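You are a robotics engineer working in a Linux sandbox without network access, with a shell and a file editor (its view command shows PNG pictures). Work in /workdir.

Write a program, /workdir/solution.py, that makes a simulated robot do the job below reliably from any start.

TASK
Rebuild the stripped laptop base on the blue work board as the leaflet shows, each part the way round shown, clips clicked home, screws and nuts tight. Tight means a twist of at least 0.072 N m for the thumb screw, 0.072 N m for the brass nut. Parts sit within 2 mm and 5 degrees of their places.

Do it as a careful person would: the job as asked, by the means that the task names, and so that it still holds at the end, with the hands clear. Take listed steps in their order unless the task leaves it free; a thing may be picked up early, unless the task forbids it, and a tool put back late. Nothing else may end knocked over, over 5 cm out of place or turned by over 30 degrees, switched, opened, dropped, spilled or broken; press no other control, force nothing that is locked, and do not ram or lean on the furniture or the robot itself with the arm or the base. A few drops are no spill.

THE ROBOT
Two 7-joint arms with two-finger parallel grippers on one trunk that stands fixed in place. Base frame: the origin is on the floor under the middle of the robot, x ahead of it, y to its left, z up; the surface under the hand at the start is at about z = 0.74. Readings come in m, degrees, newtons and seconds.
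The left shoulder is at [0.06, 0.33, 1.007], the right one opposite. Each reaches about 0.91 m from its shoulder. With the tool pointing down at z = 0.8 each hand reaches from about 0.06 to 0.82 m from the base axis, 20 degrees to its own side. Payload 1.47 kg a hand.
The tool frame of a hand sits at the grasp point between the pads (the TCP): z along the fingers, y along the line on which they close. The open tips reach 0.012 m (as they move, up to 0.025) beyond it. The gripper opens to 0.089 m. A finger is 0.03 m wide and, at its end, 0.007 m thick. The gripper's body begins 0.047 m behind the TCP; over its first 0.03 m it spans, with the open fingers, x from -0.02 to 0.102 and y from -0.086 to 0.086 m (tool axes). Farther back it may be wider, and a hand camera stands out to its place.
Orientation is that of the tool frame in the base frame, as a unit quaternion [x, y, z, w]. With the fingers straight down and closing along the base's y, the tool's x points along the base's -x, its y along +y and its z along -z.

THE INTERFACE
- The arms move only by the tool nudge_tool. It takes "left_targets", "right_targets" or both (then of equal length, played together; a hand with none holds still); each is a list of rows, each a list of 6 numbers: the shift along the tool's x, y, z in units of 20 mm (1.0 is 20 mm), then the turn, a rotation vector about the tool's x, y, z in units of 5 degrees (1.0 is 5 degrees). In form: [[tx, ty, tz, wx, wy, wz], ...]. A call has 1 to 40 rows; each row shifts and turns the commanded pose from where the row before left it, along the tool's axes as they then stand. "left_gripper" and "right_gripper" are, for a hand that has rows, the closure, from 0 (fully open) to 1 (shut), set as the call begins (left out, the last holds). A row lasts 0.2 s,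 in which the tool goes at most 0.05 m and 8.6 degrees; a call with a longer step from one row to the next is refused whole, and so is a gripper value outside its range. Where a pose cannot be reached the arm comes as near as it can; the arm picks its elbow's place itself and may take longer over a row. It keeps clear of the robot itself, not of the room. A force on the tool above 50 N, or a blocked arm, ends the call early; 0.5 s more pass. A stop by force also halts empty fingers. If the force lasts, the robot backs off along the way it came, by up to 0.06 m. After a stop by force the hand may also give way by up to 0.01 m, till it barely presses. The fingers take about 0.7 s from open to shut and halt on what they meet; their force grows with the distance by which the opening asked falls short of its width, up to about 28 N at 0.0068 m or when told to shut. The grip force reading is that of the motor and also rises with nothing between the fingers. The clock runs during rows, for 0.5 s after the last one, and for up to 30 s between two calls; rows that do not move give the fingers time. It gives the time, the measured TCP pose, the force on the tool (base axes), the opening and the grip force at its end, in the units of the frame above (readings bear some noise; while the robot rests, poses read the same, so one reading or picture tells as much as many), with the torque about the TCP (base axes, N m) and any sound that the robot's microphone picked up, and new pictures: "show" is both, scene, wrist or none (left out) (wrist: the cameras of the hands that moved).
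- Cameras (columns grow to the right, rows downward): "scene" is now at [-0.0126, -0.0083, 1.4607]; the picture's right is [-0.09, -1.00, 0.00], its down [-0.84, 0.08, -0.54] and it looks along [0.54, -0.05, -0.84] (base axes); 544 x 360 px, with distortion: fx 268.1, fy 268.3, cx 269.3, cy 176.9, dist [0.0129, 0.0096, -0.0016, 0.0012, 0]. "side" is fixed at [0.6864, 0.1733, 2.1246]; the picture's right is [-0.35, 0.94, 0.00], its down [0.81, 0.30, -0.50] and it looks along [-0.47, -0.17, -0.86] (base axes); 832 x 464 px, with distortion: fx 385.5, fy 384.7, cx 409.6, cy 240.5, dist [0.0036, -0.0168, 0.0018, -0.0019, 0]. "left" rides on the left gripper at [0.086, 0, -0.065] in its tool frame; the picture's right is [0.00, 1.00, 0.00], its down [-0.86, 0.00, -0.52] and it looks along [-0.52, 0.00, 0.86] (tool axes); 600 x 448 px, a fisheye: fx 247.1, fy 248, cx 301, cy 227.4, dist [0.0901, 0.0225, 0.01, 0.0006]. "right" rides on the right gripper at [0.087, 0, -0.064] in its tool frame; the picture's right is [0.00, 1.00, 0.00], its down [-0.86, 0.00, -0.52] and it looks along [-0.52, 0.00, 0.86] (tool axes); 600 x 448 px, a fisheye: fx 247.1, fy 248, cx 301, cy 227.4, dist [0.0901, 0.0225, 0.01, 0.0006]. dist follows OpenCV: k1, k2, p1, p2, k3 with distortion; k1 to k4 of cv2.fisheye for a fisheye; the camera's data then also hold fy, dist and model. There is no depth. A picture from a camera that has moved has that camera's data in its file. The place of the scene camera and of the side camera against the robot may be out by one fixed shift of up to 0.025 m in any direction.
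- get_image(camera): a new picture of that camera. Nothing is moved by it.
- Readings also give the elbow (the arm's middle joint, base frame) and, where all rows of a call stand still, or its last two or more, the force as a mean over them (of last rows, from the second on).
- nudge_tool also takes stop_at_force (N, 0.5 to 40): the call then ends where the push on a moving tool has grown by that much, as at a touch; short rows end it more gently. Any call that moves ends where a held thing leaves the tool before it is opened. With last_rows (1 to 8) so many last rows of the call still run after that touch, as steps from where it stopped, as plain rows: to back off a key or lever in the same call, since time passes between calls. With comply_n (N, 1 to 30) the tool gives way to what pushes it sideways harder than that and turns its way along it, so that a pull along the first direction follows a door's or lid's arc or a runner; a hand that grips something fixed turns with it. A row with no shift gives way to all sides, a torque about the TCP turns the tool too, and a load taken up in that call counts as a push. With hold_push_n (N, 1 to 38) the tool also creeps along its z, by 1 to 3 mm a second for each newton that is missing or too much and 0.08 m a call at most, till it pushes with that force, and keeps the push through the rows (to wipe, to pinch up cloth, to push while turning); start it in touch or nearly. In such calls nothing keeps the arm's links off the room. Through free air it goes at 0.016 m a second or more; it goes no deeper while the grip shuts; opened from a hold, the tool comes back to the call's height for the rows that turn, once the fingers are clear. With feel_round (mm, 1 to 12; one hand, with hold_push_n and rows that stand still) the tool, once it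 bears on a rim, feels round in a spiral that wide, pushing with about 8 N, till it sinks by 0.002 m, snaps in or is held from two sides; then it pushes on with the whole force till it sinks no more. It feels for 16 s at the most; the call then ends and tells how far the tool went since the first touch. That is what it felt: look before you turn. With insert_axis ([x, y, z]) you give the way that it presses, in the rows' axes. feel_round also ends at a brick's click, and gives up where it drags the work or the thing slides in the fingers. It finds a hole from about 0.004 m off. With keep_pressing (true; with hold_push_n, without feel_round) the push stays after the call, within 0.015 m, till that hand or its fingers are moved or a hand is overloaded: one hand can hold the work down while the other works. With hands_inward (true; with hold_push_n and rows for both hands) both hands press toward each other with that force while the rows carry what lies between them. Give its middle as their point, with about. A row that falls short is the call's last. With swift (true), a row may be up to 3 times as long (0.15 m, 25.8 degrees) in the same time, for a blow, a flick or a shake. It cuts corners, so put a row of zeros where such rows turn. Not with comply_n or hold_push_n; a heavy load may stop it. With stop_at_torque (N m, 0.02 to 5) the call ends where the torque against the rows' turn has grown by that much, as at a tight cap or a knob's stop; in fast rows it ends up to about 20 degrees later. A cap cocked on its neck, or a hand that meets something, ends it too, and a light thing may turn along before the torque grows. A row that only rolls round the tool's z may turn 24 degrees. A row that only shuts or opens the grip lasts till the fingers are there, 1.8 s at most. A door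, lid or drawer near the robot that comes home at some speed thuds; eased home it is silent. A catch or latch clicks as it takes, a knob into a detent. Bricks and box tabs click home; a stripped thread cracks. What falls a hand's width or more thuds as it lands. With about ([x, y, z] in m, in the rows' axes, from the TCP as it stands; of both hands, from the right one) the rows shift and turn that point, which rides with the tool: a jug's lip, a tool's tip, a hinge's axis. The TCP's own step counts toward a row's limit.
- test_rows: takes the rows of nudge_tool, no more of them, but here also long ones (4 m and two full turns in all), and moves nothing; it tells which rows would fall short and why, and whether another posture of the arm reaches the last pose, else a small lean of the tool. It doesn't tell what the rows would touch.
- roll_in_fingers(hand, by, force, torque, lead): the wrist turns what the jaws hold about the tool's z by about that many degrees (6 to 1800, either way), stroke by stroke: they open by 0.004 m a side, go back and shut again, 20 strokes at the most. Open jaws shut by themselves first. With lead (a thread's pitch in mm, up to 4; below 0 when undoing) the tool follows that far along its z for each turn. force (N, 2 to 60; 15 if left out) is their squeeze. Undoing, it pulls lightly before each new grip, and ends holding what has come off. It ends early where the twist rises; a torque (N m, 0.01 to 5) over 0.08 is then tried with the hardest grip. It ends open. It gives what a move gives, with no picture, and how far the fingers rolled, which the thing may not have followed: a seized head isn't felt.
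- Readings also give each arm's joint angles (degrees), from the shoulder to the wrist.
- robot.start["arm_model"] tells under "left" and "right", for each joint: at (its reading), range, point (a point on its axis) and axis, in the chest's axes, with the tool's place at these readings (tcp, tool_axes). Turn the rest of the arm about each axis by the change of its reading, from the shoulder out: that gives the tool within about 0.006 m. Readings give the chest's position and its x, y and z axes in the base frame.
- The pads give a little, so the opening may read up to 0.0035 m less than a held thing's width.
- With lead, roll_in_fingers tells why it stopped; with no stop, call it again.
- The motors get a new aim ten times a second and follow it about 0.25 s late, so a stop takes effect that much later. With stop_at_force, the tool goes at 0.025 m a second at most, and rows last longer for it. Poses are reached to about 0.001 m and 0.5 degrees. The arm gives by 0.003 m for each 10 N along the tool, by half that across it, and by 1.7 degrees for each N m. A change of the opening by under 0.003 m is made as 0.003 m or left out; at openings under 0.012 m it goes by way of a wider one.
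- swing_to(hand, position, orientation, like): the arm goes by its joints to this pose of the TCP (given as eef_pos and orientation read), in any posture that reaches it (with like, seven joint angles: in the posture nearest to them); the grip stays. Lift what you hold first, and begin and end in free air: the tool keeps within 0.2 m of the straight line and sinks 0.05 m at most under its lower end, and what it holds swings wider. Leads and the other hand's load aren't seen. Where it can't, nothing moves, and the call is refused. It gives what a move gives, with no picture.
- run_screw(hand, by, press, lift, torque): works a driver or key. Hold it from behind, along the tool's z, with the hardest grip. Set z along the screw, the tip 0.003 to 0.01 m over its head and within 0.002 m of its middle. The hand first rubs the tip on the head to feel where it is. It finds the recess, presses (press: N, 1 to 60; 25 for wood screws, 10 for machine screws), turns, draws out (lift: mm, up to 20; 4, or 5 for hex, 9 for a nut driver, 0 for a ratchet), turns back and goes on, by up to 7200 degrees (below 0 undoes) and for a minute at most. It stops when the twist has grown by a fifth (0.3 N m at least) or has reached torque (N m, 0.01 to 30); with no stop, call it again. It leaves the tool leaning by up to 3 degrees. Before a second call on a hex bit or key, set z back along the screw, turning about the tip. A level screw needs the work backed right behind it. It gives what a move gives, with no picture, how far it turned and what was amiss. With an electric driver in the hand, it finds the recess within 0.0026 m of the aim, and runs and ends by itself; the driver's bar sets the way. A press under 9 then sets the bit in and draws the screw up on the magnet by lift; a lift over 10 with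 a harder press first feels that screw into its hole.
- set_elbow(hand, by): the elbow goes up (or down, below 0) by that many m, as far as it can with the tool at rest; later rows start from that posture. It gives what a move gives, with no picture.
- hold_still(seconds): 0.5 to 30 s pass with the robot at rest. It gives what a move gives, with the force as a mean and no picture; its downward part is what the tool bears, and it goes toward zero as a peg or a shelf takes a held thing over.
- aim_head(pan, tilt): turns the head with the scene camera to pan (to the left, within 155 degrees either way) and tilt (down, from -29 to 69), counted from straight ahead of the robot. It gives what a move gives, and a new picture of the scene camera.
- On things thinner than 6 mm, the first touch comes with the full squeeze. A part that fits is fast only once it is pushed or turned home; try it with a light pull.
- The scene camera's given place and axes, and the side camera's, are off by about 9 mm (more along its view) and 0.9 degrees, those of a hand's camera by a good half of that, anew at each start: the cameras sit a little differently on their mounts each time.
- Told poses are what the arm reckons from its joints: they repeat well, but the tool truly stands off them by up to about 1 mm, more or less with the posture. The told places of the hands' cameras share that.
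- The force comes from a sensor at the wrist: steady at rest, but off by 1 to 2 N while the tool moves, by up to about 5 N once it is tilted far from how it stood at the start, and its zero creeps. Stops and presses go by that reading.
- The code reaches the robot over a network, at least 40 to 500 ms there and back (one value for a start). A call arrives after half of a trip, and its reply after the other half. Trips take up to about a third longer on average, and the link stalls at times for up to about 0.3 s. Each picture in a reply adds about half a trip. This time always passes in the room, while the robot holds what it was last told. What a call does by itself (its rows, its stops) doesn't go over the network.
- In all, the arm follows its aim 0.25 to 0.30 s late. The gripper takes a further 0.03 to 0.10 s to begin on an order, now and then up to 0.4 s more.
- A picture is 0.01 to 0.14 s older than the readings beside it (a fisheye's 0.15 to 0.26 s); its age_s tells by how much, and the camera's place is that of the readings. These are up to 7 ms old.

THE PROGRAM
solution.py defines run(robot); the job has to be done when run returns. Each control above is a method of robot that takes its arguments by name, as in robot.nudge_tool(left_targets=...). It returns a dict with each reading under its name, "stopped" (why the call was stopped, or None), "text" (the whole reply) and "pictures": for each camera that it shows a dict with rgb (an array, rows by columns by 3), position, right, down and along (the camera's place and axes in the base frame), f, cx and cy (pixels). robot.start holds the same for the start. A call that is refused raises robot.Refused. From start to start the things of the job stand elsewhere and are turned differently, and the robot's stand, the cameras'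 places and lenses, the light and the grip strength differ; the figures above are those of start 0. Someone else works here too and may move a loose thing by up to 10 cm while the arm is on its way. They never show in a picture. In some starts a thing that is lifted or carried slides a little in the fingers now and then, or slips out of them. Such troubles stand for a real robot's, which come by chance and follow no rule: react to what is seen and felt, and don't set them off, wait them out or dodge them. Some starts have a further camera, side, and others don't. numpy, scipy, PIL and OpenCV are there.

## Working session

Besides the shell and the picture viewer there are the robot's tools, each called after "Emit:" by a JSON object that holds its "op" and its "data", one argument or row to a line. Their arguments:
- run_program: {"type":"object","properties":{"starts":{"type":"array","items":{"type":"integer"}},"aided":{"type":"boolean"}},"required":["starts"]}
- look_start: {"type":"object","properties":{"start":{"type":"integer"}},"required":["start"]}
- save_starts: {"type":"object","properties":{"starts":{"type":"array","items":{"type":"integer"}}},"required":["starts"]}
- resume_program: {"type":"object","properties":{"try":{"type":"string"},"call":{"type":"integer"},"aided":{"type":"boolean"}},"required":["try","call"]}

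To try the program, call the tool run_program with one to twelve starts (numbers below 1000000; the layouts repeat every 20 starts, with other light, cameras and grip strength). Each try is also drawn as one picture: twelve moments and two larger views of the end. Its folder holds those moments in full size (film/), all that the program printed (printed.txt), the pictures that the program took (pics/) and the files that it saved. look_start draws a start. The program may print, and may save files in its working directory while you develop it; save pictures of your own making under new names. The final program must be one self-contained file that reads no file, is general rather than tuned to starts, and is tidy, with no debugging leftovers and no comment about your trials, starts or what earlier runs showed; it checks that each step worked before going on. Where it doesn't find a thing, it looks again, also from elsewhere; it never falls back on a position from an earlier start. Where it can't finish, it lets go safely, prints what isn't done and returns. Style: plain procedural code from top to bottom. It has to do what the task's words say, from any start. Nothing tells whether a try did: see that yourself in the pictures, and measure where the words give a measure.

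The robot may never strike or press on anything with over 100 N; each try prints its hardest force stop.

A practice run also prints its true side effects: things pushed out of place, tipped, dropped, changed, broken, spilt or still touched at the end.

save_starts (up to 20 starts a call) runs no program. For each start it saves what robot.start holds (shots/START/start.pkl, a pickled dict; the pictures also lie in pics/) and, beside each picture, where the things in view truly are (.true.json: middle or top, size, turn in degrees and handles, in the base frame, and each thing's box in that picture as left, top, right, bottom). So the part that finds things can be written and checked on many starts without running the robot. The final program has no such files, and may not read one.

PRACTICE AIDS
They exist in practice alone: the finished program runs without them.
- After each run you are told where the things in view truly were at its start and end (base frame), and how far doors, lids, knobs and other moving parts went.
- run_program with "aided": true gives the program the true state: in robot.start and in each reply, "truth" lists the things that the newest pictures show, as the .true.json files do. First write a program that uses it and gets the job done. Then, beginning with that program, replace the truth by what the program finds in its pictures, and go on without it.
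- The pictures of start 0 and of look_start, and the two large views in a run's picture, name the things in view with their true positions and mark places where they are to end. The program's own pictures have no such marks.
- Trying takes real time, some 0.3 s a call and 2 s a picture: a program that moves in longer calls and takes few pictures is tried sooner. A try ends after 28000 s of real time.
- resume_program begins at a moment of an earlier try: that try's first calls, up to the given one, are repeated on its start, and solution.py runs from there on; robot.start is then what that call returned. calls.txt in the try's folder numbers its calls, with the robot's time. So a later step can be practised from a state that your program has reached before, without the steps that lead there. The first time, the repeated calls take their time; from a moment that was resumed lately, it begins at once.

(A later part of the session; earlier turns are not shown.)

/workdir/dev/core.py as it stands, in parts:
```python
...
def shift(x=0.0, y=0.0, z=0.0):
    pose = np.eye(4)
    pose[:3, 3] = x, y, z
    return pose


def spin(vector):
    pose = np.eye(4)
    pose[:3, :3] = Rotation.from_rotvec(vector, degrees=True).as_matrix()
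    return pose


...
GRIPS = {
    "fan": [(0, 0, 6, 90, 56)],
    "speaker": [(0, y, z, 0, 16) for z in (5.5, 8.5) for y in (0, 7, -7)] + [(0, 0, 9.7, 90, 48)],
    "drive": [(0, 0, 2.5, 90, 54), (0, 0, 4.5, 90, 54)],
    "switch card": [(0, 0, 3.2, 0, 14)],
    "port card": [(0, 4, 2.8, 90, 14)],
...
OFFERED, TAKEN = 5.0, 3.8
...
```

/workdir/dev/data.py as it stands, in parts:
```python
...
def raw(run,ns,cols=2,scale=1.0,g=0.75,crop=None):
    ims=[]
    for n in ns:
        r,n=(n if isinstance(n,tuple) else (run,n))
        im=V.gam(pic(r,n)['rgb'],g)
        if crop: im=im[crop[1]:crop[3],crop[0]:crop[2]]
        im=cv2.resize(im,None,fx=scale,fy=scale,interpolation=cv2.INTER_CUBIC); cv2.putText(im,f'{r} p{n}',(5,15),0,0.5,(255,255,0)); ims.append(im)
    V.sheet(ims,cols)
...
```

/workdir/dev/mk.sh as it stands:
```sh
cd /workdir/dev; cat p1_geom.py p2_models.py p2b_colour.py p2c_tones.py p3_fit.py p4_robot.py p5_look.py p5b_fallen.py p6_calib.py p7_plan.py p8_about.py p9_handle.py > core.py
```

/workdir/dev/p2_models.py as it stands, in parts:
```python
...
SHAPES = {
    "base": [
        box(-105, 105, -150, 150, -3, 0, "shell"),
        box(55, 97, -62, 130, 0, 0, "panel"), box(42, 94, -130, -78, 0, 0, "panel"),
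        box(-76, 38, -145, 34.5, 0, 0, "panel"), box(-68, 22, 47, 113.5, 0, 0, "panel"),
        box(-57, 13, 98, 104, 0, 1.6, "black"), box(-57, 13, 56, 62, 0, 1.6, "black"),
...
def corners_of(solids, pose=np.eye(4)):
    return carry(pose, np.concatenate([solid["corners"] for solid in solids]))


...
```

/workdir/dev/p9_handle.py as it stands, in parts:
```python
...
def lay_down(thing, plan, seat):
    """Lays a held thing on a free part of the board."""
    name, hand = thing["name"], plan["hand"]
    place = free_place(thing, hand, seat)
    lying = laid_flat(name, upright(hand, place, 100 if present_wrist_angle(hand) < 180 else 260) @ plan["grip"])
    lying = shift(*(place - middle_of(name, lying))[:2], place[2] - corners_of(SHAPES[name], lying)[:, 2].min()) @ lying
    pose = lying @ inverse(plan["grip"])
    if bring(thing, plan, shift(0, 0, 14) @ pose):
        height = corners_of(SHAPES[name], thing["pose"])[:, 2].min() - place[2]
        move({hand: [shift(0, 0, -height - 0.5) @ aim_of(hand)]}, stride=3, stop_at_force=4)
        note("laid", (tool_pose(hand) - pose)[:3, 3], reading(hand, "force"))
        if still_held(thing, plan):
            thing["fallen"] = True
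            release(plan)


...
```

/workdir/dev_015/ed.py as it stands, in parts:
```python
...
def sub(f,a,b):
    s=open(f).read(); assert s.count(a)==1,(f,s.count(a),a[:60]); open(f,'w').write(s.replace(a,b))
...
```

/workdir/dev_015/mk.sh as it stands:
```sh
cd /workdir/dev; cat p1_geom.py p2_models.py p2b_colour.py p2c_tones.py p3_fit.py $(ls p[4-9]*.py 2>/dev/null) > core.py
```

```bash
cd /workdir/dev; cat > t.py <<'E'
from data import *
raw('016_start135',[87,88,94,96,97,99],3,0.8)
E
python t.py; cat p5_look.py
```

```text
# ---------------------------------------------------------------- looking for things

def lines_of_sight(view):
    """The direction in which each pixel looks, in the camera's axes."""
    angles = np.radians(np.arange(0, 88 if view["model"] == "fisheye" else 60, 0.25))
    ahead = np.c_[np.sin(angles), 0 * angles, np.cos(angles)]
    radii = (project({**view, "pose": np.eye(4)}, ahead)[:, 0] - view["cx"]) / view["f"]
    rows, columns = np.indices(view["picture"].shape[:2])
    x, y = (columns - view["cx"]) / view["f"], (rows - view["cy"]) / view["fy"]
    radius = np.hypot(x, y) + 1e-9
    angle = np.interp(radius, radii, angles)
    return np.dstack([x / radius * np.sin(angle), y / radius * np.sin(angle), np.cos(angle)]).astype(np.float32)


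def colour_density(tones, colours):
    table = COLOUR_TABLE[colours]
    return density(tones, table[..., :3], table[..., 3:])


def ground_density(tones):
    """How usual each pixel's tones are for bare board or table, going by the pixels round it."""
    coarse = cv2.medianBlur(np.clip(tones[::4, ::4] * 64 + 128.5, 0, 255).astype(np.uint8), 13)
    coarse = (coarse.astype(np.float32) - 128) / 64
    grounds = [COLOUR_NAMES.index(c) for c in ("board", "table")]
    likes = [np.clip(2.5 * likeness(coarse, c) - 0.5, 0, 1).astype(np.float32) for c in grounds]
    total = np.ones(tones.shape[:2], np.float32)
    for ground, like in zip(grounds, likes):
        weight = cv2.GaussianBlur(like, (0, 0), 1.5)
        local = cv2.GaussianBlur(coarse * like[..., None], (0, 0), 1.5) / (weight[..., None] + 1e-6)
        local, weight, other = (cv2.resize(image, tones.shape[1::-1]) for image in (local, weight, 1 - np.maximum(*likes)))
        lit = density(tones, local, np.float32([0.08, 0.05, 0.03]))
        shaded = density(tones, local - np.float32([0.2, 0, 0]), np.float32([0.16, 0.06, 0.03]))
        total += np.minimum(4 * weight, 1) * (0.7 * lit + 0.2 * shaded) + 0.4 * other * colour_density(tones, ground)
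    return total


def make_view(camera, picture):
    view = {key: picture[key] for key in ("f", "fy", "cx", "cy", "dist", "model")}
    view.update(camera=camera, pose=shift(*1000 * np.array(picture["position"])), blockers=[], picture=picture["rgb"].astype(np.float32))
    view["pose"][:3, :3] = np.array([picture["right"], picture["down"], picture["along"]]).T
    view["tones"] = tones_of(view["picture"])
    if camera in HANDS:
        view["tool"] = tool_pose(camera)
        view["pose"] = view["tool"] @ world["mounts"].setdefault(camera, inverse(view["tool"]) @ view["pose"])
        view["blockers"] = [(fingers(gap_of(camera), 0.6), view["tool"])]
    if camera not in world["rays"]:
        world["rays"][camera] = lines_of_sight(view)
    return view


def look(camera):
    return make_view(camera, ask("get_image", camera=camera)["pictures"][camera])


def level_of_board():
    return world["board"]["pose"][2, 3] - 3


def heights_under(points, things):
    """The top of the table, the board or whichever of these things stands under each point."""
    tops = np.full(len(points), level_of_board() - 8)
    eye = points.mean(0) + [0, 0, 1e5]
    for thing in [world["board"], *things]:
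        back = inverse(thing["pose"])
        shares = cast(solids_of(thing), carry(back, eye), carry(back, points))[1]
        hit = np.isfinite(shares)
        tops[hit] = np.maximum(tops[hit], eye[2] + shares[hit] * (points[hit, 2] - eye[2]))
    return tops


def terrain(things, points, margins):
    """For each margin, a function that gives the highest top that near to very many points, among the given ones, at once.

    With a margin below 0 it gives the lowest top."""
    flat = points[..., :2].reshape(-1, 2)
    low, high = flat.min(0) - max(margins) - 3, flat.max(0) + max(margins) + 3
    step = max(0.7, math.sqrt(np.prod(high - low) / 1.2e5))
    grid = np.indices(np.ceil((high - low) / step).astype(int) + 1)
    tops = heights_under(np.c_[low + step * grid.reshape(2, -1).T, np.zeros(grid[0].size)], things).reshape(grid[0].shape)

    def lookup(margin):
        reach = cv2.getStructuringElement(cv2.MORPH_ELLIPSE, (2 * round(abs(margin) / step) + 1,) * 2)
        image = cv2.dilate(tops, reach) if margin > 0 else cv2.erode(tops, reach)
        return lambda spots: image[tuple(np.clip(np.rint((spots[..., i] - low[i]) / step).astype(int), 0, image.shape[i] - 1) for i in (0, 1))]

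    return [lookup(margin) for margin in margins]


def highest_near(points, things, margin):
    return terrain(things, points, [margin])[0](points)


def built():
    return [thing for thing in world["things"] if thing.get("fitted")]


@functools.cache
def skin(name):
    """Points all over a thing's surface, the way that each faces with its share of the area as length, and their colours."""
    corners, parts = corners_of(SHAPES[name]), []
    low, size = corners.min(0), np.ptp(corners, axis=0)
    step = math.sqrt(size @ np.roll(size, 1) / (400 if name == "heat sink" else 110))
    for normal in np.r_[np.eye(3), -np.eye(3)]:
        counts = np.where(normal, 1, np.ceil(size / step)).astype(int)
        cells = low + size * (np.indices(counts).reshape(3, -1).T + 0.5) / counts
        eye = cells.mean(0) + 1e5 * normal
        colours, shares = cast(SHAPES[name], eye, cells)
        hit = np.isfinite(shares)
        area = np.prod(np.where(normal, 1, size / counts))
        parts.append((eye + shares[hit, None] * (cells[hit] - eye), np.tile(area * normal, (hit.sum(), 1)), colours[hit]))
    points, faces, colours = (np.concatenate(column) for column in zip(*parts))
    return points, faces * 3 / np.abs(faces).sum(), colours


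def centre_of(thing):
    return carry(thing["pose"], skin(thing["name"])[0].mean(0))


def clearances(name, pose, margin):
    """Points of a thing as offsets from its middle, and how far each is over the ground if the outline is widened by a margin."""
    points = np.r_[corners_of(SHAPES[name], pose), carry(pose, skin(name)[0])]
    offsets = points - middle_of(name, pose)
    return offsets, points[:, 2] - heights_under(points + margin * unit(offsets * [1, 1, 0]), built())


def tottering(offsets, gaps):
    """How far a thing could still sink, or tip over to some side."""
    ways = np.array([turn("z", bearing)[:2, 0] for bearing in range(0, 360, 45)])
    return np.max([np.where(offsets[..., :2] @ way > -1.5, gaps, np.inf).min(-1) for way in ways], 0)


def unrest(name, pose):
    """How far a thing at this pose is from lying at rest on the ground."""
    return max(-clearances(name, pose, -2)[1].min(), tottering(*clearances(name, pose, 2)), 0)


def board_before(name, pose):
    """The board as a blocker, if a thing reaches down behind its edge."""
    low = name in SMALL and corners_of(SHAPES[name], pose)[:, 2].min() < level_of_board() - 4
    return [(SHAPES["board"], shift(0, 0, -0.5) @ world["board"]["pose"])] if low else []


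def covered(solids, pose, view, step=1, blockers=()):
    """The rows and columns of the pixels that a shape covers, with its colours and distances there."""
    height, width = view["tones"].shape[:2]
    pixels = project(view, corners_of(solids, pose))
    margin = 2 + 0.1 * np.ptp(pixels, axis=0).max()
    low = np.maximum(pixels.min(0) - margin, 0).astype(int) // step * step
    high = np.maximum(np.minimum(pixels.max(0) + margin, [width, height]).astype(int), low)
    rows, columns = (grid.ravel() for grid in np.mgrid[low[1]:high[1]:step, low[0]:high[0]:step])
    camera = inverse(pose) @ view["pose"]
    colours, distances = cast(solids, camera[:3, 3], carry(camera, world["rays"][view["camera"]][rows, columns]))
    hit = np.isfinite(distances)
    for others, place in blockers:
        camera = inverse(place) @ view["pose"]
        hit &= distances < cast(others, camera[:3, 3], carry(camera, world["rays"][view["camera"]][rows, columns]))[1]
    return rows[hit], columns[hit], colours[hit], distances[hit]


def usual_of(view):
    """For each pixel, how well it is explained without a further thing; 0 where the view shows nothing of use."""
    if "usual" not in view:
        view["usual"] = ground_density(view["tones"])
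        rays = world["rays"][view["camera"]][::4, ::4]
        seen = in_sight(view, carry(view["pose"], 400 * rays.reshape(-1, 3))).reshape(rays.shape[:2])
        view["usual"] *= cv2.resize(seen.astype(np.uint8), view["usual"].shape[::-1], interpolation=cv2.INTER_NEAREST)
    return view["usual"]


def explain(things, view, sure):
    """Marks known things in a view, so that they are not taken for others. The surer, the less may lie on them."""
    usual = usual_of(view)
    nearest, shown = np.full(usual.shape, np.inf), np.full(usual.shape, -1)
    for thing in things:
        rows, columns, colours, distances = covered(solids_of(thing), thing["pose"], view, 2)
        front = distances < nearest[rows, columns]
        nearest[rows[front], columns[front]], shown[rows[front], columns[front]] = distances[front], colours[front]
    usual[(cv2.dilate(np.uint8(shown >= 0), np.ones((2, 2))) > 0) & (usual > 0)] = sure
    for colour in np.unique(shown[shown >= 0]):
        mask = (cv2.dilate(np.uint8(shown == colour), np.ones((5, 5))) > 0) & (usual > 0)
        usual[mask] = np.maximum(usual[mask], colour_density(view["tones"][mask], colour) + sure)


def evidence(view, rows, columns, colours):
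    """How much better these pixels suit the given colours than what is expected there anyway."""
    usual = usual_of(view)[rows, columns]
    return np.clip(np.log((colour_density(view["tones"][rows, columns], colours) + 0.3) / (usual + 1e-3)), -3, 3) * (usual > 0)


def pixels_at(view, points):
    height, width = view["tones"].shape[:2]
    pixels = np.rint(project(view, points)).astype(int)
    return np.clip(pixels[..., 1], 0, height - 1), np.clip(pixels[..., 0], 0, width - 1)


def stencil(name, lie):
    """A lying thing seen from above: points with their colours and weights. Those round its rim weigh against it."""
    solids = shape_of(name, lie)
    corners = corners_of(solids, lie)
    lie = shift(*-middle_of(name, lie)[:2], -corners[:, 2].min()) @ lie
    low, high = corners_of(solids, lie).min(0), corners_of(solids, lie).max(0)
    step = math.sqrt(np.prod(high[:2] - low[:2]) / {"heat sink": 500, "base": 400}.get(name, 40 + 1.2 * max(high - low)))
    x, y = np.meshgrid(*[np.arange(-2.5 * step, h - l + 3 * step, step) + l for l, h in zip(low[:2], high[:2])])
    floor, eye = np.c_[x.ravel(), y.ravel(), 0 * x.ravel()], np.array([0, 0, 5000.0])
    colours, shares = cast(solids, carry(inverse(lie), eye), carry(inverse(lie), floor))
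    inside = np.isfinite(shares)
    away = cv2.distanceTransform((~inside).reshape(x.shape).astype(np.uint8), cv2.DIST_L2, 3).ravel()
    rim = (away > 1.5) & (away < 2.5) if step < 3 else (away > 0) & (away < 1.5)
    floor[:, 2] = np.where(inside, 5000 * (1 - shares), high[2] / 2)
    counts = np.bincount(colours[inside])
    weights = counts[colours[inside]] ** -0.4
    return {"lie": lie, "points": np.r_[floor[inside], floor[rim]], "size": np.sort(high[:2] - low[:2]),
            "colours": np.r_[colours[inside], np.full(rim.sum(), counts.argmax())],
            "weights": np.r_[weights / weights.sum(), np.full(rim.sum(), -1.4 / rim.sum())]}


def rate_places(pattern, places, view, level):
    """How well a stencil suits a view at each place, given as x, y and yaw."""
    cos, sin = np.cos(np.radians(places[:, 2:])), np.sin(np.radians(places[:, 2:]))
    x, y, z = pattern["points"].T
    points = np.stack([places[:, :1] + cos * x - sin * y, places[:, 1:2] + sin * x + cos * y, level + z + 0 * cos], -1)
    marks = evidence(view, *pixels_at(view, points), pattern["colours"])
    return np.where(pattern["weights"] < 0, np.maximum(marks, 0), marks) @ pattern["weights"]


def view_costs(views, points):
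    """For each view and point, a figure that is low where the point is seen from near and from above."""
    costs = []
    for view in views:
        lines = view["pose"][:3, 3] - points
        seen = usual_of(view)[pixels_at(view, points)] > 0
        for dx, dy in ((15, 15), (15, -15), (-15, 15), (-15, -15)):
            seen = seen * (1 - 0.2 * (usual_of(view)[pixels_at(view, points + [dx, dy, 0])] == 0))
        costs.append(np.sum(lines ** 2, 1) / np.maximum(lines[:, 2], 1) / (seen + 1e-6))
    return np.array(costs)


def best_apart(name, rated_places, size, count, variety):
    """The best-rated places, each a rating, a place and a view: up to variety of them, turned differently, at any one spot."""
    chosen = []
    for item in sorted(rated_places, key=lambda item: -item[0]):
        near = [place for _, place, _ in chosen if math.dist(place[:2], item[1][:2]) < 5 + 0.55 * size]
        if len(chosen) < count and len(near) < variety and all(abs(wrap(place[2] - item[1][2], PERIODS.get(name, 360))) > 55 for place in near):
            chosen.append(item)
    return chosen


def candidates(name, views, centre, extent, level, count, variety=2):
    """The likeliest rough poses of a thing that lies at about this level, within an extent of the centre.

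    For each way of lying it gives up to count poses, and up to variety of them at any one spot."""
    poses = []
    for lie in LIES.get(name, [np.eye(4)]) + FALLEN_LIES.get(name, []) * world["upset"]:
        pattern = stencil(name, lie)
        step = min(max(2.5, pattern["size"][0] / 6), 6 if name == "heat sink" else 30)
        steps = np.array([step, step, min(30, math.degrees(2.2 * step / pattern["size"][1]))])
        x, y = np.meshgrid(*[np.arange(-e, e + step / 2, step) + c for c, e in zip(centre, extent)])
        points = np.c_[x.ravel(), y.ravel(), np.full(x.size, level + 5)]
        costs = view_costs(views, points)
        found, refined = [], []
        for number, view in enumerate(views):
            mine = points[(costs.argmin(0) == number) & (costs.min(0) < 1e4)]
            spots = mine[:, None] + np.array([(u, v, 0) for u in (-1, 0, 1) for v in (-1, 0, 1)]) * step * 1.2
            marks = np.max([evidence(view, *pixels_at(view, spots), c) for c in set(pattern["colours"])], 0)
            mine = mine[np.mean(marks > -0.3, 1) > 0.4]
            places = np.array([(*point[:2], yaw) for point in mine for yaw in np.arange(0, 360, steps[2])]).reshape(-1, 3)
            if len(places):
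                ratings = np.concatenate([rate_places(pattern, places[i:i + 2000], view, level) for i in range(0, len(places), 2000)])
                found += [(ratings[i], places[i], view) for i in np.argsort(-ratings)[:1000] if ratings[i] > -0.6]
        for rating, place, view in best_apart(name, found, pattern["size"][1], 3 * count + 3, variety + 1):
            for share in 0.5 ** np.arange(1, math.log2(step) + 1):
                trials = place + share * steps * (np.indices((5, 5, 3)).reshape(3, -1).T - [2, 2, 1])
                ratings = rate_places(pattern, trials, view, level)
                rating, place = ratings.max(), trials[ratings.argmax()]
            refined.append((rating, place, view))
        for _, place, _ in best_apart(name, refined, pattern["size"][1], count, variety):
            poses.append(shift(*place[:2], level) @ turn("z", place[2]) @ pattern["lie"])
    return poses


def tumbled(thing, views, count):
    """The likeliest poses of a thing that lies any way up near its last known place, by random trials that are bettered round by round."""
    name, centre = thing["name"], centre_of(thing)
    points, faces, colours = skin(name)
    middle, random = points.mean(0), np.random.default_rng(0)
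    points, radius = points - middle, np.linalg.norm(points - middle, axis=1).max()
    grounds = terrain(all_but(thing), centre + np.array([[1], [-1]]) * (25 + 1.5 * radius), [-1.5, 1.5])
    kinds, colours = np.unique(colours, return_inverse=True)
    maps = [np.array([cv2.GaussianBlur(evidence(view, slice(None), slice(None), kind), (0, 0), 1.2) for kind in kinds]) for view in views]

    def judge(turns, places):
        offsets = points @ turns.transpose(0, 2, 1)
        spots = offsets + places[:, None]
        places[:, 2] = (grounds[0](spots) - offsets[..., 2]).max(1)
        spots = offsets + places[:, None]
        rating = -0.12 * np.clip(tottering(offsets, spots[..., 2] - grounds[1](spots)) - 1, 0, 6)
        for view, marks in zip(views, maps):
            facing = np.maximum(np.einsum("nij,ni->nj", turns, unit(view["pose"][:3, 3] - places)) @ faces.T, 0)
            rating += np.sum(facing * marks[(colours, *pixels_at(view, spots))], 1) / len(views)
        return rating

    turns = (Rotation.from_rotvec(random.uniform(0, 2 * math.pi, (8000, 1)) * [0, 0, 1])
             * Rotation.from_rotvec(random.normal(0, 0.2, (8000, 3)))).as_matrix()
    turns = np.r_[turns[:5000], turns[5000:] @ turn("x", 180)[:3, :3], Rotation.random(12000, random).as_matrix()]
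    places = centre + random.normal(0, 4 + 0.15 * radius, (len(turns), 3))
    ratings = np.concatenate([judge(turns[i:i + 2000], places[i:i + 2000]) for i in range(0, len(turns), 2000)])
    best = np.argsort(-ratings)[:200]
    turns, places, ratings = turns[best], places[best], ratings[best]
    for spread in np.geomspace(1, 0.15, 50):
        new_turns = Rotation.from_rotvec(random.normal(0, 0.15 * spread, places.shape)).as_matrix() @ turns
        new_places = places + random.normal(0, (1.5 + 0.05 * radius) * spread, places.shape)
        new_ratings = judge(new_turns, new_places)
        better = new_ratings > ratings
        turns[better], places[better], ratings[better] = new_turns[better], new_places[better], new_ratings[better]
    poses = []
    for i in np.argsort(-ratings):
        pose = shift(*places[i] - turns[i] @ middle)
        pose[:3, :3] = turns[i]
        alike = [close(pose, other, 4, 180 if name in ROUND else 18) and pose[:3, 2] @ other[:3, 2] > 0.95 for other in poses]
        if len(poses) < count and not any(alike):
            poses.append(pose)
    return poses


def best_views(name, pose, views, count):
    costs = view_costs(views, middle_of(name, pose)[None])[:, 0]
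    return [views[i] for i in np.argsort(costs)[:count] if costs[i] < 2.2 * costs.min()]


def suitability(name, pose, views):
    """How well the colours of the views suit a thing at this pose, less how far its main colour spills over its rim."""
    step = 3 if name in ("base", "mainboard", "battery") else 1
    marks, kinds, spills = [], [], []
    for view in views:
        rows, columns, colours, _ = covered(shape_of(name, pose), pose, view, step, board_before(name, pose))
        seen = usual_of(view)[rows, columns] > 0
        if seen.sum() > 15:
            mask = np.ones(view["usual"].shape, np.uint8)
            mask[rows, columns] = 0
            away = cv2.distanceTransform(mask, cv2.DIST_L2, 3)
            marks.append(evidence(view, rows[seen], columns[seen], colours[seen]))
            kinds.append(colours[seen])
            spills.append(evidence(view, *np.nonzero((away > 1.5 + step) & (away < 4 + step)), np.bincount(colours).argmax()))
    if not marks:
        return -3.0
    kinds = np.concatenate(kinds)
    return float(np.average(np.concatenate(marks), weights=np.bincount(kinds)[kinds] ** -0.4) - np.maximum(np.concatenate(spills), 0).mean())


def brightness_round(pose, view, radii, angles, heights):
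    """A view's brightness at points round a thing's axis; the angles count from the side toward the camera."""
    eye = carry(inverse(pose), view["pose"][:3, 3])
    angles = math.atan2(eye[1], eye[0]) + np.radians(angles)
    points = np.stack(np.broadcast_arrays(radii * np.cos(angles), radii * np.sin(angles), heights), -1)
    return sample(view["tones"], project(view, carry(pose, points)))[..., 0]


def ribbing(pose, view):
    """How clearly a view shows the ribs on the side of a screw's head, from 0 to 1."""
    grey = brightness_round(pose, view, 6.15, np.linspace(-48, 48, 25), np.linspace(3.2, 8.4, 8)[:, None])
    bends = grey[:, 2:-2] - (grey[:, :-4] + grey[:, 4:]) / 2
    return float(np.clip(np.median(np.abs(bends.mean(0))) / (0.03 + np.median(bends.std(0))) - 0.25, 0, 1))


def shows_collar(pose, views):
    """Whether the slanting views show a dark arc on top of a standing nut: its collar, which belongs underneath."""
    slanting = [view for view in views if unit(carry(inverse(pose), view["pose"][:3, 3]))[2] < 0.88]
    profiles = [brightness_round(pose, view, np.arange(2.5, 6, 0.5)[:, None], np.arange(-50, 51, 5), 10).mean(1) for view in slanting]
    return bool(profiles) and np.mean([(grey[0] + grey[-1]) / 2 - grey[2:5].min() for grey in profiles]) > 0.11


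def lacks_plus(pose, views):
    """Whether no view shows the plus sign on the upper face of a cell."""
    greys = [brightness_round(pose, view, np.arange(7)[:, None], np.arange(0, 360, 5), 3.2) for view in views]
    return all(np.median(grey) - grey[:4].min() < 0.2 for grey in greys)


def shows_other_end(pose, views):
    """Whether the views that look at an end of a screw's head show it plain where the thread should be, or the reverse."""
    votes = 0
    for view in views:
        facing = unit(carry(inverse(pose), view["pose"][:3, 3]) - [0, 0, 5.7])[2]
        end = 5.7 + math.copysign(3.9, facing)
        if abs(facing) > 0.4 and in_sight(view, carry(pose, [(0, 0, end)]), board_before("screw", pose))[0]:
            grey = brightness_round(pose, view, np.linspace(0, 3.8, 9)[:, None], np.arange(0, 360, 10), end)
            votes += facing * np.clip(np.ptp(np.percentile(grey, [3, 97])) - 0.36, -0.2, 0.2)
    return votes > 0


def reversed_in(name, pose, views):
    """Whether the views show a screw or a cell the other way round than this pose has it."""
    return shows_other_end(pose, views) if name == "screw" else name == "cell" and lacks_plus(pose, views)


def rated(name, pose, views, spreads, reaches):
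    """Fits a thing to the views and rates the result."""
    pose, agreement = fit(shape_of(name, pose), pose, views, spreads, reaches, blockers=board_before(name, pose))
    rating = suitability(name, pose, views) + 4 * agreement
    if name in SMALL:
        rating -= 0.2 * np.clip(unrest(name, pose) - 1, 0, 6)
    if name in FALLEN_LIES and pose[2, 2] < -0.5:
        rating -= 0.4
    if name == "screw":
        rating += 2.5 * max(ribbing(pose, view) for view in views) - 1
    return {"name": name, "pose": pose, "rating": rating, "agreement": agreement, "fallen": False}


def sighting_of(name, pose, views):
    """Finds how high a thing lies on the first view's line of sight, and fits it from there."""
    eye = views[0]["pose"][:3, 3] - middle_of(name, pose)
    reach = max(3.5, 2.5 * views[0]["f"] / np.linalg.norm(eye))
    spreads = [3, 3, 3, 6, 6, 6] if len(views) > 1 else [3, 3, 1, 3, 3, 6]
    if name in SMALL:
        drop = level_of_board() - corners_of(SHAPES[name], pose)[:, 2].min()
        rises = {round(rise) for rise in (drop, drop - 8, -clearances(name, pose, -2)[1].min(), 0)}
        lifts = [shift(*eye * rise / eye[2]) @ pose for rise in rises]
        pose = max(lifts, key=lambda lifted: suitability(name, lifted, views) - 0.2 * min(unrest(name, lifted), 7))
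        spreads[2] /= 3
    elif len(views) > 1:
        lifts = [shift(*eye * rise / eye[2]) @ pose for rise in (0, -8, -4, 4, 8, 14)]
        pose = max(lifts, key=lambda lifted: suitability(name, lifted, views[1:]))
    return rated(name, pose, views, spreads, (reach, reach, 2.5, 1.5))


def find(name, views, centre, extent, level, count=4, variety=2):
    """Sightings of a thing, the best first."""
    poses = candidates(name, views, centre, extent, level, count, variety)
    return sorted((sighting_of(name, pose, best_views(name, pose, views, 3)) for pose in poses), key=rating_of, reverse=True)


def rating_of(sighting):
    return sighting["rating"]


def agreement_with(name, pose, view):
    return fit(shape_of(name, pose), pose, [view], [0.3] * 6, (1.5,), blockers=board_before(name, pose))[1]


def laid_flat(name, pose):
    """The pose, turned about the thing's middle till the thing lies level."""
    up = pose[2, :3] * ([1, 1, 0] if name in ROUND and abs(pose[2, 2]) < 0.7 else np.abs(pose[2, :3]) == np.abs(pose[2, :3]).max())
    axis, middle = np.cross(pose[:3, :3] @ unit(up), [0, 0, 1]), middle_of(name, pose)
    return shift(*middle) @ spin(unit(axis) * math.degrees(math.asin(np.linalg.norm(axis)))) @ shift(*-middle) @ pose


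def examine(thing, views):
    """The best sighting of a thing at about its last known place, with all the poses that look alike tried out.

    The view that is most nearly from above shows best which way a screw points."""
    name, known = thing["name"], thing["pose"]
    judges = [max(views, key=lambda view: unit(view["pose"][:3, 3] - known[:3, 3])[2])] if name == "screw" else views
    extent, count = ((22, 22), 3) if thing["fallen"] else ((14, 14), 2)
    poses = [known] + candidates(name, views[:1], middle_of(name, known)[:2], extent, corners_of(SHAPES[name], known)[:, 2].min(), count)
    sightings = [sighting_of(name, pose, judges) for pose in poses]
    if thing["fallen"]:
        sightings += [rated(name, pose, judges, [3, 3, 3, 7, 7, 7], (6, 6, 2.5, 1.5)) for pose in tumbled(thing, views, 14)]
    best = max(sightings, key=rating_of)
    centre = shift(*SHAPES[name][0]["middle"])
    start = (laid_flat(name, best["pose"]) if name == "speaker" else best["pose"]) @ centre
    start = shift(*start[:3, 3]) if name in ROUND else start
    others = [sighting_of(name, start @ change @ inverse(centre), judges) for change in LOOKALIKES.get(name, [turn("z", 180)])]
    best = max([best] + others, key=rating_of)
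    if len(judges) < len(views):
        best = sighting_of(name, best["pose"], views)
    level = rated(name, laid_flat(name, best["pose"]), views, [2, 2, 2 if len(views) > 1 else 0.5, 0.1, 0.1, 4], (3, 2, 1.5))
    note("examined", name, len(views), best["rating"], best["agreement"], best["pose"], "level", level["rating"], level["pose"], sorted([round(o["rating"], 1) for o in others])[-3:])
    if level["rating"] > best["rating"] - (1.5 if name == "cell" and unrest(name, level["pose"]) < 1 else 0.3):
        best = level
    if name in ROUND:
        pose = best["pose"] @ UPENDED[name] if best["pose"][2, 2] < -0.7 else best["pose"]
        if reversed_in(name, pose, views) or name == "nut" and pose[2, 2] > 0.7 and (thing.get("upended") or shows_collar(pose, views)):
            pose = pose @ UPENDED[name]
        best["pose"] = frame(pose[:3, 3], pose[:3, 2], known[:3, 0] + 0.01 * known[:3, 1])
    return best
```

View /tmp/a.png

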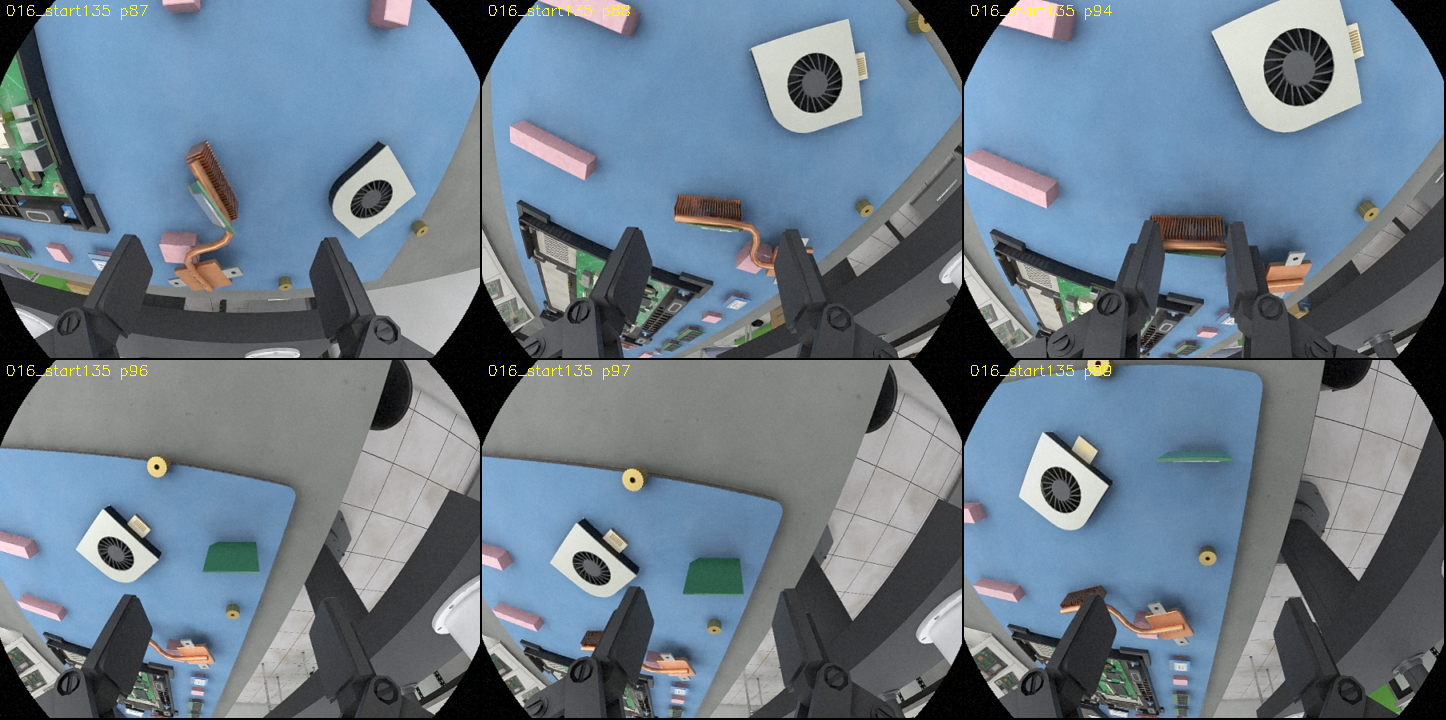

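```bash
cd /workdir/dev; cat ed.py; for r in 120 122 123 124 125 128 129 132 133 134 136; do echo == $r; grep -E "STEP|FAILED|END|DROPPED|LOST" ../runs/016_start$r/log.txt | awk '{printf "%s:%s_%s_%s ", $3,$4,$5,$6}'; echo; done | cut -c1-900
```

```text
import re
def sub(f,a,b):
    s=open(f).read(); assert s.count(a)==1,(f,s.count(a),a[:60]); open(f,'w').write(s.replace(a,b))
def fun(f,name,new):
    s=open(f).read(); i=s.index(f'\ndef {name}(')+1; m=re.search(r'\n\n\n(?=\S)',s[i:]); j=i+m.start() if m else len(s.rstrip())
    open(f,'w').write(s[:i]+new.strip('\n')+s[j:] if new else s[:i]+s[j+3:])
== 120
8.2:STEP_7_mainboard 43.7:STEP_8_screw 
== 122
81.1:STEP_1_speaker 161.3:STEP_2_speaker 301.0:STEP_0_fan 328.3:DROPPED_fan_[ 328.3:LOST_fan_[[ 480.8:STEP_3_drive 508.7:DROPPED_drive_[-71.99 508.7:LOST_drive_[[518.13 571.1:STEP_4_switch 593.1:DROPPED_switch_card 593.1:LOST_switch_card 634.2:STEP_5_port 656.5:DROPPED_port_card 656.5:LOST_port_card 693.2:STEP_6_jack 716.6:DROPPED_jack_[-43.87 716.6:LOST_jack_[[546.59 791.5:END__ 
== 123
4.4:STEP_7_mainboard 46.8:STEP_9_screw 341.5:END__ 
== 124
6.1:STEP_6_jack 127.6:DROPPED_jack_[ 127.6:LOST_jack_[[443.08 289.5:STEP_5_port 310.1:DROPPED_port_card 310.1:LOST_port_card 399.1:STEP_4_switch 428.8:DROPPED_switch_card 428.8:LOST_switch_card 534.3:STEP_3_drive 556.8:DROPPED_drive_[-41.25 556.8:LOST_drive_[[398.54 653.0:STEP_1_speaker 674.5:DROPPED_speaker_[-113.87 674.5:LOST_speaker_[[325.71 817.4:LOST_speaker_[[ 
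== 125

== 128
4.9:STEP_6_jack 109.1:STEP_7_mainboard 148.1:STEP_10_processor 175.8:DROPPED_processor_[-118.52 175.8:LOST_processor_[[421.2 231.4:DROPPED_processor_[-26.56 231.4:LOST_processor_[[513.07 318.5:STEP_11_heat 347.3:DROPPED_heat_sink 347.3:LOST_heat_sink 382.7:DROPPED_heat_sink 382.7:LOST_heat_sink 427.4:STEP_14_memory 457.6:DROPPED_memory_[-75.04 457.6:LOST_memory_[[465.23 530.0:DROPPED_memory_[-80.82 530.0:LOST_memory_[[459.1 614.1:STEP_16_cell 639.0:DROPPED_cell_[-97.69 639.0:LOST_cell_[[443.13 673.5:DROPPED_cell_[-77.78 673.5:LOST_cell_[[463.24 
== 129
5.1:STEP_6_jack 143.2:STEP_7_mainboard 179.2:STEP_8_screw 256.2:STEP_10_processor 294.7:STEP_11_heat 329.1:STEP_12_nut 369.1:STEP_13_nut 541.0:END__ 
== 132
4.2:STEP_7_mainboard 40.9:STEP_10_processor 77.0:STEP_11_heat 114.2:STEP_12_nut 294.0:STEP_13_nut 333.4:STEP_16_cell 359.3:DROPPED_cell_[-68.09 359.3:LOST_cell_[[470.97 
== 133
4.7:STEP_7_mainboard 35.5:STEP_14_memory 55.8:DROPPED_memory_[ 55.8:LOST_memory_[[ 101.7:STEP_15_memory 122.3:DROPPED_memory_[-45.35 122.3:LOST_memory_[[ 299.1:STEP_16_cell 329.4:DROPPED_cell_[-89.85 329.4:LOST_cell_[[350.53 465.1:STEP_17_radio 483.5:DROPPED_radio_card 483.5:LOST_radio_card 
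== 134
5.8:STEP_7_mainboard 42.9:STEP_8_screw 98.2:DROPPED_screw_[ 98.2:LOST_screw_[[ 128.3:LOST_screw_[[ 128.3:LOST_screw_[[ 289.7:STEP_10_processor 317.0:DROPPED_processor_[-100.31 317.0:LOST_processor_[[440.7 390.8:STEP_11_heat 415.8:DROPPED_heat_sink 415.8:LOST_heat_sink 462.3:STEP_12_nut 486.6:DROPPED_nut_[ 486.6:LOST_nut_[[ 680.7:END__ 
== 136
```

```bash
cd /workdir/dev; cat p8_about.py; head -c 1500 ../runs/016_start124/log.txt | cut -c1-200 | head -5
```

```text
# ---------------------------------------------------------------- getting about

def within_reach(hand, pose, nearest=230):
    """The pose, moved to where the arm reaches with ease and keeps off the leaflet and the other arm's shoulder."""
    pose = pose.copy()
    pose[0, 3] = min(pose[0, 3], on_board(110, 0, 0)[0])
    for whose, least, most in ((other_hand(hand), 200, np.inf), (hand, nearest, 690)):
        distance, bearing = from_shoulder(whose, pose[:3, 3])
        pose[:2, 3] += (np.clip(distance, least, most) - distance) * turn("z", bearing)[:2, 0]
    return pose


def overlooking(hand, point, height, wrist=None):
    """A pose from which the hand's camera sees the surroundings of a point."""
    wrist = 180 - 140 * side_of(hand) if wrist is None else wrist
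    return within_reach(hand, upright(hand, [*point[:2], level_of_board() + height], wrist) @ shift(-40, 0, 0), 290)


def raised(pose, height):
    return shift(0, 0, max(level_of_board() + height - pose[2, 3], 0)) @ pose


def clear_of_things(pose, gap, room):
    """The pose, raised till the fingertips have some room under them."""
    points = carry(pose, finger_points(0, gap, 5))
    return shift(0, 0, max((heights_under(points, world["things"]) + room - points[:, 2]).max(), 0)) @ pose


def easy_wrist(hand):
    return float(np.clip(present_wrist_angle(hand), 60, 300))


def unwind(hand):
    """Goes up, and brings the arm into an easy posture."""
    move({hand: [raised(tool_pose(hand), 160)]})
    pose = within_reach(hand, upright(hand, tool_pose(hand)[:3, 3], easy_wrist(hand)), 350)
    if not swing(hand, pose):
        move({hand: [pose]})
        if flipped(hand) or not close(tool_pose(hand), pose, 5, 3):
            any(swing(hand, parking_pose(hand, wrist, 260)) for wrist in (180, 90, 270))


def skimming(pose, thing, plan):
    """Stops on the way to a pose, or to just above it, that keep a held thing low over what lies under it."""
    corners = corners_of(SHAPES[thing["name"]])
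    bulk = itertools.product(*[np.linspace(low, high, 2 + int((high - low) / 10)) for low, high in zip(corners.min(0), corners.max(0))])
    load = np.r_[carry(plan["grip"], list(bulk)), finger_points(plan["width"], plan["width"], 0)]
    stops = poses_through(plan["hand"], [pose], 20)
    points = np.array([carry(stop, load) for stop in stops])
    needs = (np.maximum(highest_near(points, all_but(thing), 8), level_of_board() + 9) + 7 - points[..., 2]).max(1)
    apart = np.abs(np.arange(len(stops))[:, None] - np.arange(len(stops)))
    lifts = (needs - 8 * np.maximum(apart - 1, 0)).max(1)
    return [shift(0, 0, max(lift, 0)) @ stop for lift, stop in zip(lifts, stops)]


def overhead(hand, pose, height):
    """Stops that lead up, across and down to a pose."""
    now = aim_of(hand)
    stops = [] if close(shift(0, 0, pose[2, 3] - now[2, 3]) @ now, pose, 15, 15) else [raised(now, height), raised(pose, height)]
    return [stop for stop, end in zip(stops, (now, pose)) if stop[2, 3] > end[2, 3] + 1] + [pose]


def travel(hand, pose, gap=None, rest=2, height=85, load=None):
    """Goes to a pose, empty or with a load; if the arm's posture is in the way, it takes a better one and tries again."""
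    for attempt in range(2):
        if attempt or wound_up(hand) or flipped(hand):
            note("UNWIND", attempt, inverse(pose) @ tool_pose(hand), reading(hand, "joint angles"))
            unwind(hand)
        stops = skimming(pose, *load) if load else overhead(hand, pose, height)
        reply = move({hand: stops}, None if gap is None else {hand: gap}, 25 if load else 45, rest)
        if close(tool_pose(hand), stops[-1], 5, 3) and not flipped(hand) or "left the tool" in reply["text"]:
            break


def parking_pose(hand, wrist, height=150):
    return upright(hand, [400, 520 * side_of(hand), level_of_board() + height], wrist)


def park(hand):
    pose = parking_pose(hand, easy_wrist(hand))
    if math.dist(tool_pose(hand)[:3, 3], pose[:3, 3]) > 60:
        travel(hand, pose, rest=0)


# ---------------------------------------------------------------- learning where everything is

def find_base(views):
    sightings = [s for view in views for s in find("base", [view], (500, 0), (250, 400), 745, 3)]
    return max((s for s in sightings if s["rating"] > 1.5), key=rating_of, default=None)


def locate_base():
    """Finds the base in the first pictures, or else from higher up and farther back. Tells whether it did."""
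    pictures = world["robot"].start["pictures"]
    base = find_base([make_view(hand, pictures[hand]) for hand in HANDS])
    for x, y in ((400, 150), (330, 200), (470, 130)):
        if base is None:
            move({hand: [shift(x, y * side_of(hand), 1040) @ DOWN] for hand in HANDS}, rest=2)
            base = find_base([look(hand) for hand in HANDS])
    if base is not None:
        note("base", base["pose"], base["rating"])
        base.update(pose=laid_flat("base", base["pose"]), fitted=True)
        world.update(base=base, things=[base], board={"name": "board", "pose": base["pose"]})
    return base is not None


def survey_middle(hand):
    views = []
    for x, y in ((-150, 70 * side_of(hand)), (-20, 0)):
        travel(hand, overlooking(hand, on_board(x, y, 0), 145), FULL_GAP)
        views.append(look(hand))
    return views


def survey_ends():
    """Pictures of both ends of the board, taken with both hands at once."""
    views = []
    for x, y in ((-160, 400), (-160, 240), (-50, 240), (50, 240), (50, 400), (-50, 400)):
        move({hand: [overlooking(hand, on_board(x, y * side_of(hand), 0), 145)] for hand in HANDS}, dict.fromkeys(HANDS, FULL_GAP), rest=1)
        views += [look(hand) for hand in HANDS]
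    return views


def calibrate(hand):
    """Looks at the bare base from many sides and touches its floor, to learn how the hand's camera sits.

    Returns two wide views of the base's surroundings, or None if the pictures don't agree."""
    views = survey_middle(hand)
    sightings = find("base", views[-1:], on_board(0, 0, 0)[:2], (30, 30), level_of_board(), 1) or [world["base"]]
    base = fit(SHAPES["base"], laid_flat("base", sightings[0]["pose"]), views, [9, 9, 9, 0.1, 0.1, 2], (12, 6, 3, 2))[0]
    for wrist in (140, 55, -30):
        move({hand: [upright(hand, carry(base, [-20, -55, 60]), 180 - side_of(hand) * wrist)]}, {hand: 0}, rest=2)
        views.append(look(hand))
    mount, base, agreement = solve_mount(views, base)
    note("mount", hand, mount[:3, 3], base, agreement)
    if agreement < 0.3:
        return None
    pose = tool_pose(hand)
    pose[:2, 3] = carry(base, [-20, -55, 0])[:2]
    advance(hand, pose @ shift(0, 0, 60), 4)
    rise = tool_pose(hand)[2, 3] - tip_length(0) + 0.3 - carry(base, [-20, -55, 0])[2]
    world["mounts"][hand] = shift(0, 0, -rise) @ mount
    world["base"]["pose"] = world["board"]["pose"] = shift(0, 0, rise) @ base
    note("calibrated", hand, rise, world["base"]["pose"])
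    travel(hand, parking_pose(hand, 180 - 140 * side_of(hand)), rest=0)
    return [remounted(view, world["mounts"][hand]) for view in views[:2]]


def doubt(name, pose):
    """How much speaks against a sighting: it is off the table or of a known thing, or a small thing would lie in another."""
    middle = middle_of(name, pose)
    x, y, _ = carry(inverse(world["board"]["pose"]), middle)
    if not (-238 < x < 170 and abs(y) < 550):
        return 10
    if any(thing["name"] == name and math.dist(middle_of(name, thing["pose"]), middle) < 10 for thing in world["things"]):
        return 10
    points = middle + [(3, 0, 0), (-3, 0, 0), (0, 3, 0), (0, -3, 0)]
    loose = [thing for thing in world["things"] if thing["name"] not in (name, "support") and not thing.get("fitted")]
    return 1.5 * (name in SMALL and np.any(heights_under(points, loose) > max(middle[2], level_of_board() + 1)))


def search(name, views, count, centre, extent, heights):
    """The likeliest things of a kind within an extent of a centre, at about one of these heights over the board."""
    sightings = [s for height in heights for s in find(name, views, centre[:2], extent, level_of_board() + height, 2 + 3 * count)]
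    for sighting in sightings:
        sighting.update(rating=sighting["rating"] - doubt(name, sighting["pose"]), misses=0, fumbles=0)
    found = []
    for _ in range(count):
        best = max(sightings, key=rating_of, default=None)
        if best and best["rating"] > (0.5 if name in GRIPS else 1.5):
            found.append(best)
            note("found", name, best["pose"], best["rating"])
            for view in views:
                explain([best], view, 300)
            sightings = [s for s in sightings if s is not best and (
                math.dist(middle_of(name, s["pose"]), middle_of(name, best["pose"])) > 3 * SHAPES[name][0]["radius"]
                or suitability(name, s["pose"], best_views(name, s["pose"], views, 3)) > 0.3)]
    return found


def pad_under(thing):
    """The pad that a part lies on at first, and that stays behind as an obstacle."""
    corners = 0.7 * SHAPES[thing["name"]][0]["corners"]
    low, high = corners.min(0), corners.max(0)
    return {"name": "support", "pose": thing["pose"].copy(), "solids": [box(low[0], high[0], low[1], high[1], -20, -0.5, "pink")]}


def take_stock():
    """Finds the base, calibrates both hand cameras on it, and finds the parts. Tells whether it could."""
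    if not locate_base():
        return False
    for hand in HANDS:
        pose = parking_pose(hand, 180 - 140 * side_of(hand), 200)
        if not swing(hand, pose):
            move({hand: [pose]})
    views = []
    for hand in HANDS:
        wide = calibrate(hand) or calibrate(hand)
        if wide is None:
            return False
        views += wide
    views += survey_ends()
    for view in views:
        view.pop("usual", None)
    world["board"]["pose"] = fit(SHAPES["board"], world["board"]["pose"], views, [2, 2, 0.01, 0.01, 0.01, 0.5], (5, 3, 2, 1.5))[0]
    for view in views:
        explain([world["base"]], view, 3000)
    for name in ("mainboard", "battery", "drive", "fan", "heat sink", "foam", "memory", "port card", "switch card",
                 "processor", "radio card", "cell", "speaker", "nut", "jack", "sticker", "screw", "pad"):
        count = max(1, sum(step[0] == name for step in STEPS))
        found = search(name, views, count, on_board(-45, 0, 0), (190, 510), [RESTS.get(name, 0)])
        world["things"] += found + [pad_under(thing) for thing in found if name in RESTS]
    return True


def account_for(views, sought=None):
    """Marks the known things in the views: all of them, or those near a thing that is sought."""
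    known = [other for other in all_but(sought) if other["name"] in SHAPES and (
        sought is None or math.dist(other["pose"][:2, 3], sought["pose"][:2, 3]) < 60 + SHAPES[other["name"]][0]["radius"])]
    for view in views:
        explain(known, view, 15)
    return views


def survey_round(point):
    """Pictures of the surroundings of a point, taken with the nearer hand."""
    hand, views = min(HANDS, key=lambda hand: from_shoulder(hand, point)[0]), []
    park(other_hand(hand))
    for offset in ((-50, -60, 0), (-50, 60, 0), (50, 60, 0), (50, -60, 0)):
        travel(hand, overlooking(hand, point + offset, 125, easy_wrist(hand)), FULL_GAP)
        views.append(look(hand))
    return account_for(views)


def overview(hand):
    """A picture of the base and its surroundings from high above, always from the same place."""
    park(other_hand(hand))
    travel(hand, within_reach(hand, shift(*on_board(-40, 0, 172)) @ turn("z", 180) @ DOWN), FULL_GAP, 3)
    return look(hand)


def changed_places(name, before, after):
    """Points at which two overviews differ and the later one has a thing's colours, the clearest first."""
    grid = carry(world["board"]["pose"], np.mgrid[-220:150:1.25, -330:330:1.25, 0:1][..., 0].transpose(1, 2, 0))
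    grid[..., 2] = highest_near(grid, built(), 2) + 2
    old, new = (cv2.GaussianBlur(sample(view["tones"], project(view, grid)), (0, 0), 0.8) for view in (before, after))
    beyond = np.maximum(new - cv2.dilate(old, np.ones((3, 3))), cv2.erode(old, np.ones((3, 3))) - new).clip(0)
    changes = np.clip(np.linalg.norm(beyond / [0.08, 0.07, 0.04], axis=-1) - 0.7, 0, 1)
    changes *= np.max([likeness(new, colour) for colour in set(skin(name)[2]) - {COLOUR_NAMES.index("any")}], 0)
    changes *= in_sight(after, grid.reshape(-1, 3)).reshape(changes.shape)
    size = np.sort(np.ptp(skin(name)[0], axis=0))
    changes = cv2.GaussianBlur(changes, (0, 0), math.sqrt(size[1] * size[2]) / 4)
    for _ in range(3):
        place = grid.reshape(-1, 3)[changes.argmax()]
        note("change", place, changes.max())
        if changes.max() > 0.04:
            yield place
        changes[np.linalg.norm(grid - place, axis=-1) < 10 + 0.7 * size[2]] = 0


def look_for(name, point, before):
    """Yields sightings of a missing part: where the overview has changed, round a point, then ever farther off. The weak ones come last."""
    for place in changed_places(name, before, overview(before["camera"])):
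        yield {"name": name, "pose": shift(*place - skin(name)[0].mean(0) * [1, 1, 0]), "rating": 2, "misses": 0, "fumbles": 0}
    centres, weak = [on_board(x, y, 0) for x in (-125, 35) for y in (-375, -125, 125, 375)], []
    for centre in [point] + sorted(centres, key=lambda centre: math.dist(centre, point)):
        found = search(name, survey_round(centre), 2, centre, (125, 140), (0, 10))
        weak += [sighting for sighting in found if sighting["rating"] <= 2]
        yield from (sighting for sighting in found if sighting["rating"] > 2)
    yield from sorted(weak, key=rating_of, reverse=True)[:3]


   0 p000    0.0 LAYOUT 4 [  0.   441.45 445.  ] 16
   2 p000    6.1 STEP 6 jack
   6 p002   13.3 examined jack 1 5.44 0.88 [[229.63 189.98 746.65] r[-67.2 -68.6  70.9]] level 5.36 [[229.63 189.98 746.65] r[-69.1 -69.6  69.6]] [np.float64(4.5), np.float64(4.9), np.float64(5.4)]
  14 p006   32.2 examined jack 5 3.33 0.55 [[229.7  189.65 747.42] r[-67.7 -69.9  69.6]] level 3.33 [[229.75 189.62 747.49] r[-68.8 -70.1  70.1]] [np.float64(2.5), np.float64(2.5), np.float64(3.3)]
  14 p006   32.2 plan left hand over [[ -0.   -25.49  -6.98] r[-69.3  69.3  69.3]] 23.00 4.33 True False
```

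```bash
cd /workdir/dev; python - <<'E'
from ed import *
sub('p9_handle.py','''    """Lays a held thing on a free part of the board."""''','''    """Lays a held thing on a free part of the board. A flat one that is held on edge is leaned, so that it topples face up."""''')
sub('p9_handle.py','''    lying = shift(*(place - middle_of''','''    if abs(lying[2, 2]) < 0.5 and np.ptp(corners_of(SHAPES[name])[:, 2]) <= OFFERED + 3:
        lying = spin(20 * np.cross(lying[:3, 2], [0, 0, 1])) @ lying
    lying = shift(*(place - middle_of''')
E
sh mk.sh; python -c "
from data import *
for n in GRIPS: print(n, np.ptp(corners_of(SHAPES[n]),axis=0), end='; ')"; echo; sh rg.sh 016_start124 1990 3100 130 "in hand|shut|down " | cut -d' ' -f1,2,4- | tail -48
```

```text
fan [67.   56.   10.02]; speaker [16.   70.   13.25]; drive [78.   54.    8.02]; switch card [16.   36.    9.04]; port card [64.   22.    8.62]; jack [14.   16.03 13.02]; mainboard [108.  176.   13.6]; screw [12.37 12.37 14.8 ]; processor [35.  35.   2.7]; heat sink [117.1   86.3   24.77]; nut [12.67 12.67 10.04]; memory [30.  68.   4.2]; cell [20.11 20.11  3.2 ]; radio card [27.  30.   2.9]; battery [ 48.   200.    18.02]; 
```

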